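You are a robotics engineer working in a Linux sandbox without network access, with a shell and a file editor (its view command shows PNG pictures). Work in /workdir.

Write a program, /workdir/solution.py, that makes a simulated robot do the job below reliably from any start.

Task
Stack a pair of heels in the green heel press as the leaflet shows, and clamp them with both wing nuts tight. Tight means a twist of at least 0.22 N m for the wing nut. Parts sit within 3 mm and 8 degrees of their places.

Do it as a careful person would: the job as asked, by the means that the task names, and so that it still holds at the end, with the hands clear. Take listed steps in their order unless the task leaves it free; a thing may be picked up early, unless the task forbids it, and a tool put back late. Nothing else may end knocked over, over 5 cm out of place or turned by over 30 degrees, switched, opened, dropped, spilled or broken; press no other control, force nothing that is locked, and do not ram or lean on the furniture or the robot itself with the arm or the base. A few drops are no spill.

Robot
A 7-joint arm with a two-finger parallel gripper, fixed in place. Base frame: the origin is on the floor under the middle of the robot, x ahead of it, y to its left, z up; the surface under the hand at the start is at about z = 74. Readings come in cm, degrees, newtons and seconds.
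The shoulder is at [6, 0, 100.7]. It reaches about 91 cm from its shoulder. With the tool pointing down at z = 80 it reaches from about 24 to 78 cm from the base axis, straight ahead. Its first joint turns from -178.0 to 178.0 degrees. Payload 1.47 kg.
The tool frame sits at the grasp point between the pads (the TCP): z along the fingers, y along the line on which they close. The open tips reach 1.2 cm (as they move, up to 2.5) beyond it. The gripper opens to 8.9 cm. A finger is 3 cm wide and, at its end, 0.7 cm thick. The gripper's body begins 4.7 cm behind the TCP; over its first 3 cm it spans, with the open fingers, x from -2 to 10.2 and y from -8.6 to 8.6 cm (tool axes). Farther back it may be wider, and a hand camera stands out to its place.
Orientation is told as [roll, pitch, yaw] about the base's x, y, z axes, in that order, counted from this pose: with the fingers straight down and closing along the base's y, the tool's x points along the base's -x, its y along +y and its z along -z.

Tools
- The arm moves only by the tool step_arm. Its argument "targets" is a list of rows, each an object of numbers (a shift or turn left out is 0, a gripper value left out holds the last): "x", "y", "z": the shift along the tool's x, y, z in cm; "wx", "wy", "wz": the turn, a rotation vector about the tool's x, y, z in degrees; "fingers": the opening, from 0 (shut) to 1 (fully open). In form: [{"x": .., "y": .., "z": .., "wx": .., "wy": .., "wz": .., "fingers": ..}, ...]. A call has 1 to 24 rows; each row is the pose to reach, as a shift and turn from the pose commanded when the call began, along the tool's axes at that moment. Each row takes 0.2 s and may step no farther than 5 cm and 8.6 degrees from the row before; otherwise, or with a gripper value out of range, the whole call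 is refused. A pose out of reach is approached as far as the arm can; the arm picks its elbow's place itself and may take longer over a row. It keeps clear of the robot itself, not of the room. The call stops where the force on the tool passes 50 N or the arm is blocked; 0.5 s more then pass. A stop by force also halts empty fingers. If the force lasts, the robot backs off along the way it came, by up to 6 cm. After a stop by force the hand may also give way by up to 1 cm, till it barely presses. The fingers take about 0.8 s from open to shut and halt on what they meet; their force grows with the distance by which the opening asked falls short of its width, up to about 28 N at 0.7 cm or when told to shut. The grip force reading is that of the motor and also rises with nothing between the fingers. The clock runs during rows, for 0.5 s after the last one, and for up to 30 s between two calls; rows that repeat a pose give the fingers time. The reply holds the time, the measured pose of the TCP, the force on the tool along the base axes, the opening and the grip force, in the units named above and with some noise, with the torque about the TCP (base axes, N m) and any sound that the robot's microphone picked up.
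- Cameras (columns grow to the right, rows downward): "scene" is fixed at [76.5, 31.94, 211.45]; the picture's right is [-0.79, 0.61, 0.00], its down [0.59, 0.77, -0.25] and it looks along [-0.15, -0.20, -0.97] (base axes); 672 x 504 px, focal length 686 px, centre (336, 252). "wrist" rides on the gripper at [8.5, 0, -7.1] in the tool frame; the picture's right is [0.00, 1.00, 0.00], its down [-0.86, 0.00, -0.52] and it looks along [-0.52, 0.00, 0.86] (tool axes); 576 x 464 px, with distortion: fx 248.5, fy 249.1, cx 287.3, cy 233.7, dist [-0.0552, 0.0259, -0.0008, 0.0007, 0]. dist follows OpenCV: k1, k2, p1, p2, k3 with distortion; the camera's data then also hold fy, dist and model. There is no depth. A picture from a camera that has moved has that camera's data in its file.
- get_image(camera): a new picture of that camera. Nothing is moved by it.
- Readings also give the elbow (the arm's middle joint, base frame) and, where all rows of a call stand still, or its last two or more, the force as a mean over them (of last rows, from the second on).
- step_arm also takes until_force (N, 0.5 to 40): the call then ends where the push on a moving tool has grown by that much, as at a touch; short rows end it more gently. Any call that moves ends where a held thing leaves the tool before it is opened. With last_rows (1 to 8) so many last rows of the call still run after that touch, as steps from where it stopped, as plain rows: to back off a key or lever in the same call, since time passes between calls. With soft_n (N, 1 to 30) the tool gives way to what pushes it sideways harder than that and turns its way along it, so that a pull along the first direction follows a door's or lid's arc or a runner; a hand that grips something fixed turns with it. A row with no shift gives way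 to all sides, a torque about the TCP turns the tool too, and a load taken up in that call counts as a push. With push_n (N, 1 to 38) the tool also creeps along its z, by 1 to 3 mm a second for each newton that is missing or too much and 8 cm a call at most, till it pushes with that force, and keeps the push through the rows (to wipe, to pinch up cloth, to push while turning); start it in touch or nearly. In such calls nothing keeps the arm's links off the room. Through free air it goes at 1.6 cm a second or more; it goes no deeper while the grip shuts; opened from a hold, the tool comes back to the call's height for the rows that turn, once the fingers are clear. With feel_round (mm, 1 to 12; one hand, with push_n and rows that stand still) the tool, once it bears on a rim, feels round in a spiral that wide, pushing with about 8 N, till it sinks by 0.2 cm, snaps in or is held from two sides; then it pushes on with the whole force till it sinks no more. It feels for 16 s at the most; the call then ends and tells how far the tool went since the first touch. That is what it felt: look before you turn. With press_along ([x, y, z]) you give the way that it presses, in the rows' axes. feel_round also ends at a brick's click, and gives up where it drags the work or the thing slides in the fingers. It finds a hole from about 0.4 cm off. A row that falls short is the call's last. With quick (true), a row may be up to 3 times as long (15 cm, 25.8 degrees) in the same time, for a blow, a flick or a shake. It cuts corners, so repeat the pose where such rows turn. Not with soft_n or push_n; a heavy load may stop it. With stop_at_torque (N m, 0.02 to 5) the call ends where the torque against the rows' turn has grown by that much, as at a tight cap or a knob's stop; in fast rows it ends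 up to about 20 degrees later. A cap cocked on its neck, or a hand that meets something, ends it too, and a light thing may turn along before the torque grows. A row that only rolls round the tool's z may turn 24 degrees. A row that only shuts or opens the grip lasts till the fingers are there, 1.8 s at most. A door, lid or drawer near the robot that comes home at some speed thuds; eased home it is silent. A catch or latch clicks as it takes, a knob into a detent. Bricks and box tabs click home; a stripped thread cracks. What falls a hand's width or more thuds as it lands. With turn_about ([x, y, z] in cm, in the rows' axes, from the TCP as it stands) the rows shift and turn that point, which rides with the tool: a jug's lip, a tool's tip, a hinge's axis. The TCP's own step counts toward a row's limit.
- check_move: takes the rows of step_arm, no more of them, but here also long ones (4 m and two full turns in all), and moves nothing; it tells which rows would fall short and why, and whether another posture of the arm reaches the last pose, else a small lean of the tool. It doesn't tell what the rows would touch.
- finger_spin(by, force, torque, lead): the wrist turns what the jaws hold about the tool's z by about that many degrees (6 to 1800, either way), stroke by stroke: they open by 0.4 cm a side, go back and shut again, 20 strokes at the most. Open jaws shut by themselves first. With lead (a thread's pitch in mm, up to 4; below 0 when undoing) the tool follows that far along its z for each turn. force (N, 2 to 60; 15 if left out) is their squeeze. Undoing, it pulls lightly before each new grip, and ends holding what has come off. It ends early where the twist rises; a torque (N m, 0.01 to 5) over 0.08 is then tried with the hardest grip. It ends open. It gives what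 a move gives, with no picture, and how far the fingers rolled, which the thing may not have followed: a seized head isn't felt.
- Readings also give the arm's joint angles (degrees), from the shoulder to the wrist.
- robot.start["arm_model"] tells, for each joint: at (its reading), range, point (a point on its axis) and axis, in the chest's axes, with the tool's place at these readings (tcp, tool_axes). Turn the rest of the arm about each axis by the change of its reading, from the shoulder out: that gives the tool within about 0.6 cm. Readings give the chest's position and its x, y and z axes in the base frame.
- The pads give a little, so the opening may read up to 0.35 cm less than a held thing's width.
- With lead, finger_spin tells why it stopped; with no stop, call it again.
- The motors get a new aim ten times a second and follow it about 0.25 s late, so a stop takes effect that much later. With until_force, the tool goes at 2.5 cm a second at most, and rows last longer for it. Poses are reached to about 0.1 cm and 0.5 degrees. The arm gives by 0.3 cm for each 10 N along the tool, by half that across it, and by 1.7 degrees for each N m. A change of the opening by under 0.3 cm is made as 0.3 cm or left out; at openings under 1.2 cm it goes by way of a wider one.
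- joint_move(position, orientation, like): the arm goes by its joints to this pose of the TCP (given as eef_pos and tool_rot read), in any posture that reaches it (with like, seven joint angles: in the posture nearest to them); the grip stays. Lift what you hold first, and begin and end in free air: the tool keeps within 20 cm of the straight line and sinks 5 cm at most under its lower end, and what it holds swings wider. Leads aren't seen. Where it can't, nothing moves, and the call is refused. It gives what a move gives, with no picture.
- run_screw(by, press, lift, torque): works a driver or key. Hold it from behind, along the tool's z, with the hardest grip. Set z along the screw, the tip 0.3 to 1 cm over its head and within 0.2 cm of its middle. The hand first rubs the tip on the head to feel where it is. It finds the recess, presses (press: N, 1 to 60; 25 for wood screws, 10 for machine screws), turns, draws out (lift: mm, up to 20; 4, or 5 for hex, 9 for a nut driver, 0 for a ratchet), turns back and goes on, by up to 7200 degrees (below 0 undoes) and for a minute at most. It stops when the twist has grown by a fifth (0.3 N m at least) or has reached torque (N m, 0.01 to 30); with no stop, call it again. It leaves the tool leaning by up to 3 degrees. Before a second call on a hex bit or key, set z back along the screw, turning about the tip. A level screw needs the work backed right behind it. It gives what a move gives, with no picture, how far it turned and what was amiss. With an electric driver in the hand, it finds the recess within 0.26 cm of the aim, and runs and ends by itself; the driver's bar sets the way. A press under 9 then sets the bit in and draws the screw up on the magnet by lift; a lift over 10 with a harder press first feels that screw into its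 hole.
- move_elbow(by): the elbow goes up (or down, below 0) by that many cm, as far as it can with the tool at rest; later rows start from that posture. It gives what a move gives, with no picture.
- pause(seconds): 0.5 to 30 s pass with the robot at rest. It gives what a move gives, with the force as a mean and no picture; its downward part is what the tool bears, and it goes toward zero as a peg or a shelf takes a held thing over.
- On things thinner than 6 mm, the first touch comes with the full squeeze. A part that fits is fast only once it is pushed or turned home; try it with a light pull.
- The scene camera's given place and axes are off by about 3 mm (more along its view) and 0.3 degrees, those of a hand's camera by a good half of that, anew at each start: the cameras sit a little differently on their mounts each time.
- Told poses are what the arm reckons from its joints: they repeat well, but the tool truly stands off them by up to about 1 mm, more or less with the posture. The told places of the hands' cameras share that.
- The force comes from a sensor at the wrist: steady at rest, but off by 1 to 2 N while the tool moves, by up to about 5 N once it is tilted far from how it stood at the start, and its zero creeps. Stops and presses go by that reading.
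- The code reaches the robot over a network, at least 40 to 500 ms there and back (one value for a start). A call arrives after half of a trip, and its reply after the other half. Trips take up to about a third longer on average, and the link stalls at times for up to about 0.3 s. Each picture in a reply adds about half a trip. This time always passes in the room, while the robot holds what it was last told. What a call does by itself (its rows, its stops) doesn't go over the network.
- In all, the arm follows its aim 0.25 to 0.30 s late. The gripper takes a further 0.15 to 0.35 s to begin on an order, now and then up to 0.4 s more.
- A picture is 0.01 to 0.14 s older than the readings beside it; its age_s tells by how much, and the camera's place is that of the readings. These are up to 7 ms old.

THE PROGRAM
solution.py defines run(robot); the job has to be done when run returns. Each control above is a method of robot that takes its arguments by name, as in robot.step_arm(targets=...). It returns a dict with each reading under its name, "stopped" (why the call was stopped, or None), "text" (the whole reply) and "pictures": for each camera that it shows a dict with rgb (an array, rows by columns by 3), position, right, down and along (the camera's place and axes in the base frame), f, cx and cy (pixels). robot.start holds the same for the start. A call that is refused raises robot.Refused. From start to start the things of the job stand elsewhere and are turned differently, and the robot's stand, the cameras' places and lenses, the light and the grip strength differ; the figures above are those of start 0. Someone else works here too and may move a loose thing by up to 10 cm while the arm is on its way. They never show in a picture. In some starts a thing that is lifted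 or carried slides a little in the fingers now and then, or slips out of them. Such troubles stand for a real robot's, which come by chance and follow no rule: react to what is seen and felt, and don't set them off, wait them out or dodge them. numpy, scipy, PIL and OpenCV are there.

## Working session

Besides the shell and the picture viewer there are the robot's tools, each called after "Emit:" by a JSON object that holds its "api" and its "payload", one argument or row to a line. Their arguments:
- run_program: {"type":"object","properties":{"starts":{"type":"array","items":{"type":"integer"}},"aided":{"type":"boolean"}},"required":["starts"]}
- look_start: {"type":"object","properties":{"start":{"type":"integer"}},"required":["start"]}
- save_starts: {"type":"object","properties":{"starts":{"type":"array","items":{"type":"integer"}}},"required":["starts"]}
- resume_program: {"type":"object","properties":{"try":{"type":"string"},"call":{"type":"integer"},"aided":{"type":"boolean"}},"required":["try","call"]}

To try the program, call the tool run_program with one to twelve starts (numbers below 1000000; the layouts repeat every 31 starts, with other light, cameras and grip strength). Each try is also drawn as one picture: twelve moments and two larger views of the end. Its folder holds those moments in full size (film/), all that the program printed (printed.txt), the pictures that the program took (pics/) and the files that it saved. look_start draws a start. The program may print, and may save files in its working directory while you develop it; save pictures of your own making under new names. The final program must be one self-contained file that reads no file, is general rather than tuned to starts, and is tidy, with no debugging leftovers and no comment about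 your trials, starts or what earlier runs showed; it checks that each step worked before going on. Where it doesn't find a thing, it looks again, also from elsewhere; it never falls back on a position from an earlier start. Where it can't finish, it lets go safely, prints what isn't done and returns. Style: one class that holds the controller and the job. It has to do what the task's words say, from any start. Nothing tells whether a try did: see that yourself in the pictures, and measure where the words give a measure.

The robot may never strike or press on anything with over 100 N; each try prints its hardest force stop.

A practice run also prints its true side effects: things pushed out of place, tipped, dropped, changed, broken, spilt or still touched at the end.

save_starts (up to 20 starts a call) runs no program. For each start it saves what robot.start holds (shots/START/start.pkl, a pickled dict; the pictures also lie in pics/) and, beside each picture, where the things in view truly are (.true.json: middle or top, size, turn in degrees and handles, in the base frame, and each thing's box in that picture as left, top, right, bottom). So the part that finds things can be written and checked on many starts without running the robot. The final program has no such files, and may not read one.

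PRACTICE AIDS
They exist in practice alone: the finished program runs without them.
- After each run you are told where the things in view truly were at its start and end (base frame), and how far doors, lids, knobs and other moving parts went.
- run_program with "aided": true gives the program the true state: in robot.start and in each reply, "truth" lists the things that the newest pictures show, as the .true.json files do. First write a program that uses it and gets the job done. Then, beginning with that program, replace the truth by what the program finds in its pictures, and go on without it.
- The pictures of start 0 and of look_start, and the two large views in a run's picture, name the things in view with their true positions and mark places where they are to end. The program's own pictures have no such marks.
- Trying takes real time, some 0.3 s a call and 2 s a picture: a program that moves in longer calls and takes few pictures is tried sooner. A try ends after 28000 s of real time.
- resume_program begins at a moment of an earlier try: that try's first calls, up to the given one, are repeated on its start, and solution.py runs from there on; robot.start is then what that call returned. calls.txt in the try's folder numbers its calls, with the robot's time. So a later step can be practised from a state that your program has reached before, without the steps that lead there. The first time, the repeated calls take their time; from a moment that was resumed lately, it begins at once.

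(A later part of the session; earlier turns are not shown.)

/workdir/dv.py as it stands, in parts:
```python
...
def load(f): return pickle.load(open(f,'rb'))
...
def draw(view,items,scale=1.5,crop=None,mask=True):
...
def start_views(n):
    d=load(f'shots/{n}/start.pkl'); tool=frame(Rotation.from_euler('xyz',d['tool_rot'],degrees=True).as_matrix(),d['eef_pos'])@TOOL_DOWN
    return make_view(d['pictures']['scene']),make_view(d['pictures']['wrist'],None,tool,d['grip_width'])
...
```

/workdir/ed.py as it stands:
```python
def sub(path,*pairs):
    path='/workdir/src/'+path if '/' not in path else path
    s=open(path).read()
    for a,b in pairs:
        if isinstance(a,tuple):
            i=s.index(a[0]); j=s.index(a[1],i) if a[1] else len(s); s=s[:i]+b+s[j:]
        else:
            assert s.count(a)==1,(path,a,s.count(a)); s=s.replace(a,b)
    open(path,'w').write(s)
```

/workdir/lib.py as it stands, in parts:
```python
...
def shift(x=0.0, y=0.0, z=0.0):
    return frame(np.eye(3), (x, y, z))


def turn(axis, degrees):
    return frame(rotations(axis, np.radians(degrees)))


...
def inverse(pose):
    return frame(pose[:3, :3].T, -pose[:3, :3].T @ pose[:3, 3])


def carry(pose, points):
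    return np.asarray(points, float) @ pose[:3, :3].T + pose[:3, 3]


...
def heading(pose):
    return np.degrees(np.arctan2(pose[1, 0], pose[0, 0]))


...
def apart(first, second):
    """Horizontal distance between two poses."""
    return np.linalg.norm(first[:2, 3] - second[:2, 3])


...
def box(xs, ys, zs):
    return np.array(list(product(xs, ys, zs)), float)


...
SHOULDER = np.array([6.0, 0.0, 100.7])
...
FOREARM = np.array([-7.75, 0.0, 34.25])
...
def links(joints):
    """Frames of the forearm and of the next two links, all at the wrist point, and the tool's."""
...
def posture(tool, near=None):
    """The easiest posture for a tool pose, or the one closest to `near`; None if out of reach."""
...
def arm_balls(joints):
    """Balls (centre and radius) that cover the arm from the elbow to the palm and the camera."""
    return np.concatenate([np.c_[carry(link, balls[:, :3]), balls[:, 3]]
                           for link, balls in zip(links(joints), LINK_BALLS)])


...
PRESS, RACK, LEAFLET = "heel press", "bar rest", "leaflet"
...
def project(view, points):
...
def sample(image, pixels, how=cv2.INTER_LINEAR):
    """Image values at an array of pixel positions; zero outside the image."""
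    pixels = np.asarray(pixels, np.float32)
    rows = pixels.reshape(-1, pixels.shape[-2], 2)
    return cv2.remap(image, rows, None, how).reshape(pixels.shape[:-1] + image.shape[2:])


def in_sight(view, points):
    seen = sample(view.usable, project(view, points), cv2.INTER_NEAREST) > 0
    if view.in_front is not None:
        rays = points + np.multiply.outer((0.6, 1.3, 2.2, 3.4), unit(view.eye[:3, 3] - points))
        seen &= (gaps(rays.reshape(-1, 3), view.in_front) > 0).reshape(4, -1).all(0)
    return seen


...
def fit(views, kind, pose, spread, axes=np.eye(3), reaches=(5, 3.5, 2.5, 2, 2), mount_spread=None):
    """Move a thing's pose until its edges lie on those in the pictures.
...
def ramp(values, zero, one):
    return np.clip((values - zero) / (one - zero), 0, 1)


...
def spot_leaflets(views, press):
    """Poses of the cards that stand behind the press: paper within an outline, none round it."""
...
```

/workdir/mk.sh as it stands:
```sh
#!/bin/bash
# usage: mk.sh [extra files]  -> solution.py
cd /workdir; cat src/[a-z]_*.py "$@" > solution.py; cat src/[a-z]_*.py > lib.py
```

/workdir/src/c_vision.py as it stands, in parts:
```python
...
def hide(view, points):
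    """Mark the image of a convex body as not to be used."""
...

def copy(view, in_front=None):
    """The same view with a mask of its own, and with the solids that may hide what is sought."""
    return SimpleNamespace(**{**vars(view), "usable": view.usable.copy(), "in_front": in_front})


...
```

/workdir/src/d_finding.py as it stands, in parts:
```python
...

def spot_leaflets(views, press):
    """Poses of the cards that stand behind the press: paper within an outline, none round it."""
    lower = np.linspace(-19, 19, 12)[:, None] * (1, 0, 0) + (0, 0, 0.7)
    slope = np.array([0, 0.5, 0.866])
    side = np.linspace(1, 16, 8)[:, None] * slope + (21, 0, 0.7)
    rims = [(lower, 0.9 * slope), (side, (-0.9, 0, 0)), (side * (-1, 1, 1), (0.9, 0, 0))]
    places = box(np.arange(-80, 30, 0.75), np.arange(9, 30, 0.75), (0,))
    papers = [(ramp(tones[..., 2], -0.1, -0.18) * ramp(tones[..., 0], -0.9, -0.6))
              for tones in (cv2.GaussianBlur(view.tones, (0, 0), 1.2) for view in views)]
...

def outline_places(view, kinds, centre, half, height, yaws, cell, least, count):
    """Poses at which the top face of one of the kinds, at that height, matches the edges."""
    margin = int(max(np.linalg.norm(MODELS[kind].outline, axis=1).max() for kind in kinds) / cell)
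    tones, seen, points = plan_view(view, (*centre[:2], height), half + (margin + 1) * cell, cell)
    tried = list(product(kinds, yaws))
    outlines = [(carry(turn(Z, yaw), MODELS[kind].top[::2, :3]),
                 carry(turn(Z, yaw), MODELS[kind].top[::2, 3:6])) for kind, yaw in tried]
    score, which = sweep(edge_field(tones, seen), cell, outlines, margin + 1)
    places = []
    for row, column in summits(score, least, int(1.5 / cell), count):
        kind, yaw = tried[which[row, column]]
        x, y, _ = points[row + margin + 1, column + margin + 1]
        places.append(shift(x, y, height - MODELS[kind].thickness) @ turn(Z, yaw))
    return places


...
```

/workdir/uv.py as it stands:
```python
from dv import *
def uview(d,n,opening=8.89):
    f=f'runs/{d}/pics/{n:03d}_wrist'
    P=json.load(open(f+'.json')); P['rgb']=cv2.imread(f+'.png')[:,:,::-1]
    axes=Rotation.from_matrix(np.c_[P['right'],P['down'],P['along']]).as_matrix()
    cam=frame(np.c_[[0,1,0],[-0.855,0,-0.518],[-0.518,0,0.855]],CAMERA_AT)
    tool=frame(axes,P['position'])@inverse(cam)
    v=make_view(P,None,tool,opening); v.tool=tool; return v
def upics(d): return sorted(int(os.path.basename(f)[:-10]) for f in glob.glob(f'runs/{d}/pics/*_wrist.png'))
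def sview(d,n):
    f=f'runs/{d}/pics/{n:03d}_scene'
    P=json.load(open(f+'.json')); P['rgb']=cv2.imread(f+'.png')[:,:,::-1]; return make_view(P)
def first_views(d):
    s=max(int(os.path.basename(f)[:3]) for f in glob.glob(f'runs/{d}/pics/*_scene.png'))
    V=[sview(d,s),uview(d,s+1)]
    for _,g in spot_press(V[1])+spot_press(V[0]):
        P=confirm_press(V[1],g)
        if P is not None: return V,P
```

```bash
cd /workdir && python3 - <<'E'
from ed import sub
sub('src/c_vision.py',('''def copy(view, in_front=None):''','''def hide_arm(view, joints):
    elbow = carry(links(joints)[0], -FOREARM)
    upper = np.c_[np.linspace(SHOULDER, elbow, 6), np.full(6, 9)]
    for *centre, radius in np.r_[upper, arm_balls(joints)]:
        hide(view, centre + (radius + 1) * box((-1, 1), (-1, 1), (-0.5, 0.5)))
    return view


def copy(view, in_front=None):'''))
E
./mk.sh; cat > t51.py <<'E'
from uv import *
import sys
def rel(P,Ls): return [np.r_[(inverse(P)@l)[:2,3],heading(inverse(P)@l)].round(1).tolist() for l in Ls]
ims=[]
for d in sorted(glob.glob('runs/05[34]_start*'))[int(sys.argv[1])::2]:
    d=d[5:]; n=int(d[-3:])
    if not os.path.exists(f'shots/{n}'): continue
    V,P=first_views(d); st=load(f'shots/{n}/start.pkl'); s0,w0=start_views(n)
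    hide_arm(s0,np.array(st['joint angles'])); hide_arm(V[0],posture(V[1].tool))
    t=time.process_time(); A=spot_leaflets([s0,w0]+V,P); t=time.process_time()-t
    W=[uview(d,k) for k in upics(d)[2:10]]
    B=spot_leaflets([s0,w0]+V+W,P)
    print(n,rel(P,A),'%.1fs |'%t,rel(P,B),flush=True)
    if n in(234,224,242,230): ims+=[cv2.resize(draw(v,[(LEAFLET,L) for L in A],1),(448,336)) for v in(s0,V[0])]
cv2.imwrite(f'v/b{sys.argv[1]}.png',np.hstack(ims)) if ims else 0
E
export OMP_NUM_THREADS=1; (python3 t51.py 0 > v/l0.txt 2>&1 &  python3 t51.py 1 > v/l1.txt 2>&1; wait); sort v/l0.txt v/l1.txt; python3 -c "
import cv2,numpy as np
a=cv2.imread('v/b0.png'); cv2.imwrite('v/a.png',np.vstack([a[:,:a.shape[1]//2],a[:,a.shape[1]//2:]]))"
```

```text
222 [[0.6, 17.8, 0.1], [-54.3, 17.7, -0.1]] 0.6s | [[0.7, 18.1, 0.9], [-54.3, 17.7, -0.1]]
223 [[-9.3, 17.2, -1.2], [-53.7, 17.9, -0.2]] 0.7s | [[-9.0, 17.5, 0.4], [-53.8, 17.9, -0.2]]
224 [[-0.0, 18.5, 0.1]] 0.7s | [[0.1, 18.4, 0.2]]
225 [[0.5, 18.4, 1.1], [-52.9, 18.7, 0.3]] 0.7s | [[0.7, 18.1, 1.6], [-52.9, 18.5, -0.5]]
226 [[0.8, 19.0, 0.3], [-54.1, 18.7, 0.3]] 0.8s | [[0.1, 18.9, 0.3], [-54.1, 18.2, -0.1]]
227 [[-1.2, 16.8, -6.3], [-54.7, 18.2, 0.3]] 0.7s | [[0.4, 18.6, 0.2], [-54.7, 18.3, 0.1]]
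228 [[-0.0, 18.5, -0.2], [-54.0, 18.7, -0.5]] 0.5s | [[0.0, 18.4, -0.2], [-53.8, 18.7, -0.5]]
229 [[-0.3, 18.3, 0.4], [-55.2, 18.0, 0.3]] 0.7s | [[-0.4, 18.1, 0.1], [-55.2, 18.0, 0.3]]
230 [[-0.1, 18.4, 0.0], [-55.0, 18.4, -0.2]] 0.7s | [[-0.0, 18.4, 0.1], [-55.0, 18.7, -0.5]]
231 [[-0.4, 17.6, -0.1], [-54.5, 17.8, -0.8]] 0.8s | [[-0.0, 18.4, 0.1], [-54.5, 18.2, -1.6]]
232 [[0.4, 19.1, -0.3], [-54.5, 18.9, -0.1]] 0.7s | [[0.1, 18.5, -0.2], [-54.6, 18.7, -0.8]]
233 [[-0.2, 18.7, -0.0], [-55.1, 18.6, 0.0]] 0.7s | [[-0.2, 18.7, -0.0], [-55.0, 18.2, 0.0]]
234 [[2.1, 18.9, -0.7], [-52.8, 18.9, -0.3]] 0.5s | [[1.7, 18.8, -0.5], [-54.5, 18.9, -0.2]]
235 [[-0.4, 18.7, 0.3], [-66.8, 17.5, 1.6]] 0.6s | [[0.2, 18.1, 0.5], [-66.8, 17.5, 1.6]]
236 [[0.5, 17.7, -0.2], [-54.2, 17.8, -0.2]] 0.6s | [[0.5, 18.2, -0.2], [-54.1, 17.8, -0.3]]
237 [[0.1, 18.0, -0.0], [-54.8, 18.1, 0.3]] 0.7s | [[0.1, 18.1, -0.1], [-54.8, 18.2, 0.3]]
241 [[0.0, 18.6, 0.5], [-53.6, 17.7, 2.5]] 0.7s | [[-0.0, 18.4, 0.1], [-54.2, 18.8, -3.5]]
242 [[-0.5, 17.6, -0.4], [-55.3, 17.9, -0.3]] 0.5s | [[-0.4, 18.2, -0.2], [-55.3, 17.9, -0.2]]
244 [[0.1, 18.4, 0.1], [-54.7, 18.5, -0.2]] 0.6s | [[0.1, 18.4, 0.0], [-54.7, 18.5, -0.4]]
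245 [[-4.6, 17.8, -2.5], [-55.0, 18.2, 0.1]] 0.5s | [[-4.7, 17.7, -2.6], [-55.0, 18.2, 0.0]]
```

View /workdir/v/a.png

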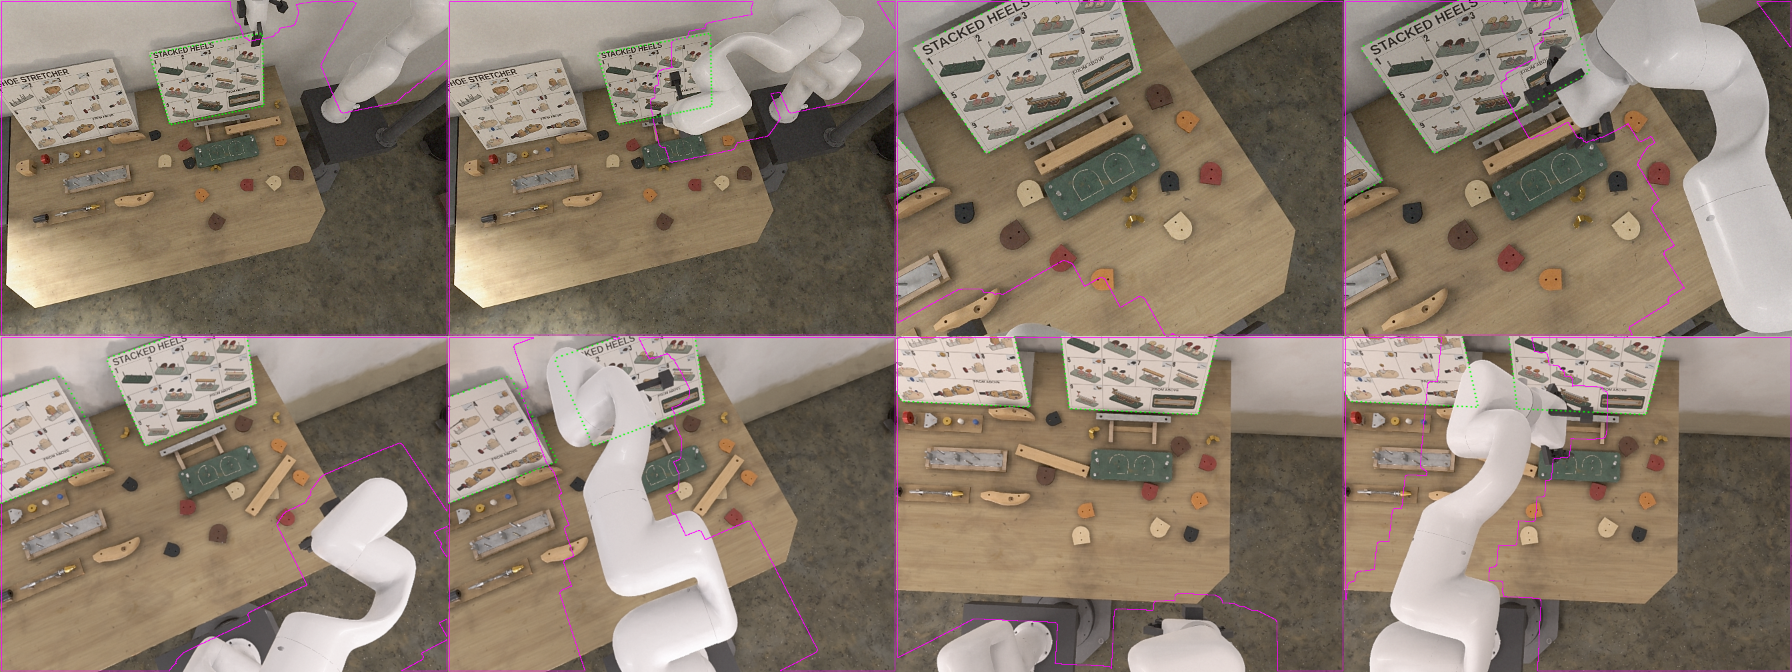

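```bash
cd /workdir && cat > t52.py <<'E'
from uv import *
rows=[]
for d in('053_start224','054_start235','053_start227'):
    n=int(d[-3:]); V,P=first_views(d); st=load(f'shots/{n}/start.pkl'); s0,w0=start_views(n)
    hide_arm(s0,np.array(st['joint angles'])); hide_arm(V[0],posture(V[1].tool))
    ims=[]
    for v in(s0,V[1]):
        t=cv2.GaussianBlur(v.tones,(0,0),1.2); p=ramp(t[...,2],-.1,-.18)*ramp(t[...,0],-.9,-.6)
        ims+=[cv2.resize(draw(v,[(LEAFLET,P@shift(x,18.4)) for x in(0,-55)],1),(420,315)),cv2.resize(np.dstack([(p*255).astype(np.uint8)]*3),(420,315))]
        q=project(v,carry(P@shift(-55,18.4),[[0,2,4.2],[19,2,4.2],[0,-3,0],[25,3,0]])); print(n,sample(t,q).round(2).tolist() if 0 else np.round(sample(t,q)[:,[0,2]].ravel(),2))
    rows.append(np.hstack(ims))
cv2.imwrite('v/a.png',np.vstack(rows))
E
python3 t52.py
```

```text
224 [ 0.83 -0.06  0.75 -0.05  0.25  0.15  0.24  0.15]
224 [ 0.    0.    0.06 -0.03  0.    0.   -0.11  0.02]
235 [ 0.    0.    0.26 -0.13 -0.13  0.01 -0.08  0.01]
235 [ 0.    0.    0.05 -0.04 -0.22  0.05 -0.17  0.01]
227 [ 0.    0.   -0.09 -0.07  0.    0.   -0.24  0.02]
227 [ 0.    0.    0.02 -0.05  0.    0.   -0.21  0.03]
```

View /workdir/v/a.png

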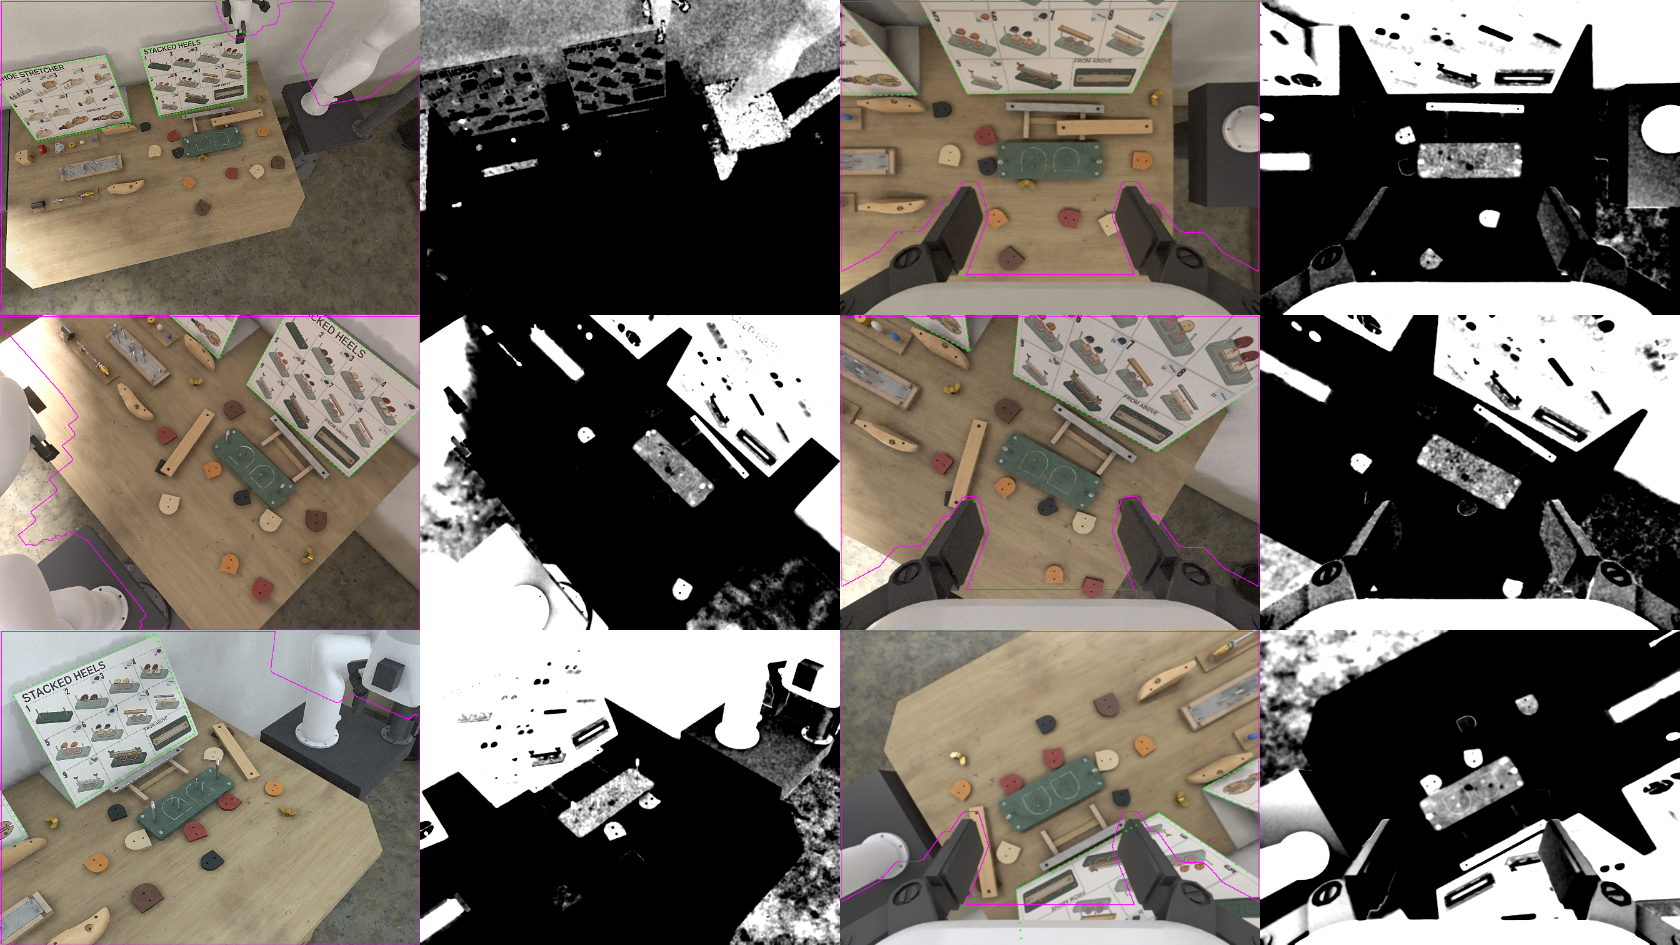

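```bash
cd /workdir && python3 - <<'E'
import re
s=open('src/d_finding.py').read()
a=s.index('def spot_leaflets'); b=s.index('def outline_places')
new='''def paper(view, press):
    """How much each pixel looks like paper, compared with the bench round the press."""
    tones = cv2.GaussianBlur(view.tones, (0, 0), 1.2)
    bench = carry(press, box(np.arange(-25, 26), np.arange(-25, 16), (0,)))
    bench = bench[in_sight(view, bench)]
    if len(bench) > 200:
        tones -= np.median(sample(tones, project(view, bench)), 0)
    return ramp(tones[..., 2], -0.1, -0.18) * ramp(tones[..., 0], -0.9, -0.6)


def leaflet_rims(eye):
    """Points on a leaflet's lower and side outlines as seen from some places, and the way in."""
    slope, steps = np.array([0, 0.5, 0.866]), np.linspace(1, 16, 8)[:, None]
    yield box(np.linspace(-19, 19, 12), (0,), (0.7,)), 0.9 * slope
    for side in (-1, 1):
        shows_stand = side * eye[:, :1, None] > 21
        rim = np.where(shows_stand, steps * (0, 0.6, 0), steps * slope + (0, 0, 0.7))
        yield rim + (21 * side, 0, 0), np.array([-0.9 * side, 0, 0])


def spot_leaflets(views, press):
    """Poses of the cards that stand behind the press: paper within an outline, none round it."""
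    places = box(np.arange(-80, 30, 0.75), np.arange(9, 30, 0.75), (0,))
    papers, rated = [paper(view, press) for view in views], []
    for yaw in range(-9, 10, 3):
        turned = press @ turn(Z, yaw)
        origins = carry(turn(Z, -yaw), places)
        total, count = np.zeros((2, 3, len(places)))
        for view, likeness in zip(views, papers):
            eye = carry(inverse(turned), view.eye[:3, 3]) - origins
            for index, (rim, inward) in enumerate(leaflet_rims(eye)):
                inner, outer = (project(view, carry(turned, origins[:, None] + rim + step))
                                for step in (inward, -inward))
                seen = sample(view.usable, inner) * sample(view.usable, outer)
                total[index] += (seen * (sample(likeness, inner) - sample(likeness, outer))).sum(1)
                count[index] += seen.sum(1)
        score = (total / (count + 3)).sum(0)
        rated += [(score[i], turned @ shift(*origins[i])) for i in np.nonzero(score > 0.8)[0]]
    found = []
    for _, pose in sorted(rated, key=lambda entry: -entry[0]):
        if all(apart(pose, other) > 41 for other in found):
            found.append(fit(views, LEAFLET, pose, (0.7, 0.7, 0.2, 0, 0, 2)))
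    return found


'''
open('src/d_finding.py','w').write(s[:a]+new+s[b:])
E
./mk.sh; sed -i 's/\[s0,w0\]+V/[s0]+V/g' t51.py; export OMP_NUM_THREADS=1; (python3 t51.py 0 > v/l0.txt 2>&1 &  python3 t51.py 1 > v/l1.txt 2>&1; wait); sort v/l0.txt v/l1.txt
```

```text
222 [[0.6, 17.8, 0.1], [-54.3, 17.7, -0.1]] 0.8s | [[0.2, 18.6, -0.2], [-54.3, 17.7, -0.1]]
223 [[-9.2, 17.1, -1.2], [-55.1, 17.9, -0.3]] 0.9s | [[-8.9, 17.4, 0.5], [-55.1, 17.9, -0.3]]
224 [[-55.2, 18.9, 0.4], [-0.3, 18.7, -1.1]] 0.7s | [[-55.2, 18.9, 0.4], [-0.2, 18.7, -0.4]]
225 [[-54.3, 18.7, 0.3], [0.6, 18.6, 1.8]] 0.7s | [[0.7, 18.1, 1.6], [-54.2, 18.5, -0.4]]
226 [[0.8, 19.0, 0.3], [-54.9, 18.7, 0.5]] 0.9s | [[0.8, 18.9, 0.2], [-54.9, 18.7, 0.5]]
227 [[0.1, 17.4, -0.2], [-54.6, 17.4, 2.4]] 0.8s | [[0.5, 18.6, 0.2], [-54.7, 18.3, 0.0]]
228 [[-0.0, 18.4, -0.3], [-55.0, 18.7, -0.4]] 0.7s | [[0.0, 18.4, -0.3], [-55.0, 18.7, -0.5]]
229 [[-0.3, 18.3, 0.4], [-55.2, 18.0, 0.3]] 0.6s | [[-0.4, 18.1, 0.1], [-55.2, 18.0, 0.3]]
230 [[-0.1, 18.4, 0.0], [-55.0, 18.3, -0.1]] 0.7s | [[-0.1, 18.4, 0.1], [-55.1, 18.6, 0.1]]
231 [[-0.4, 17.6, -0.1], [-55.2, 17.7, -0.2]] 0.9s | [[-0.0, 18.4, 0.1], [-55.3, 18.2, -1.7]]
232 [[-54.5, 18.9, -0.0], [0.5, 19.1, -0.0]] 0.9s | [[-54.6, 18.7, -0.8], [0.1, 18.5, -0.2]]
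233 [[-0.2, 18.7, 0.0], [-55.1, 18.6, 0.0]] 0.9s | [[-0.1, 18.7, -0.0], [-55.1, 18.6, -0.1]]
234 [[2.2, 18.9, -0.7], [-54.5, 18.9, -0.2]] 0.9s | [[1.7, 18.8, -0.5], [-54.5, 18.9, -0.2]]
235 [[0.3, 18.2, 0.5], [-55.0, 18.0, 0.4]] 0.9s | [[0.2, 18.1, 0.5], [-55.1, 17.9, 0.6]]
236 [[0.5, 17.7, -0.2], [-54.2, 17.8, -0.2]] 0.9s | [[0.5, 18.2, -0.2], [-54.2, 17.8, -0.3]]
237 [[0.1, 17.9, -0.2], [-54.8, 18.1, 0.3]] 0.9s | [[0.1, 18.1, -0.1], [-54.8, 18.1, 0.2]]
241 [[0.0, 18.6, 0.5], [-54.7, 17.4, 2.6]] 0.8s | [[-0.0, 18.4, 0.0], [-54.7, 17.4, 2.6]]
242 [[-0.5, 17.7, -0.3], [-55.2, 17.9, -0.3]] 0.9s | [[-0.4, 18.2, -0.2], [-55.2, 17.9, -0.3]]
244 [[0.2, 18.3, 0.1], [-54.7, 18.5, -0.3]] 0.8s | [[0.1, 18.3, 0.0], [-54.7, 18.5, -0.5]]
245 [[-4.6, 17.8, -2.4], [-55.0, 18.3, 0.1]] 0.6s | [[-4.7, 17.8, -2.6], [-55.0, 18.2, 0.0]]
```

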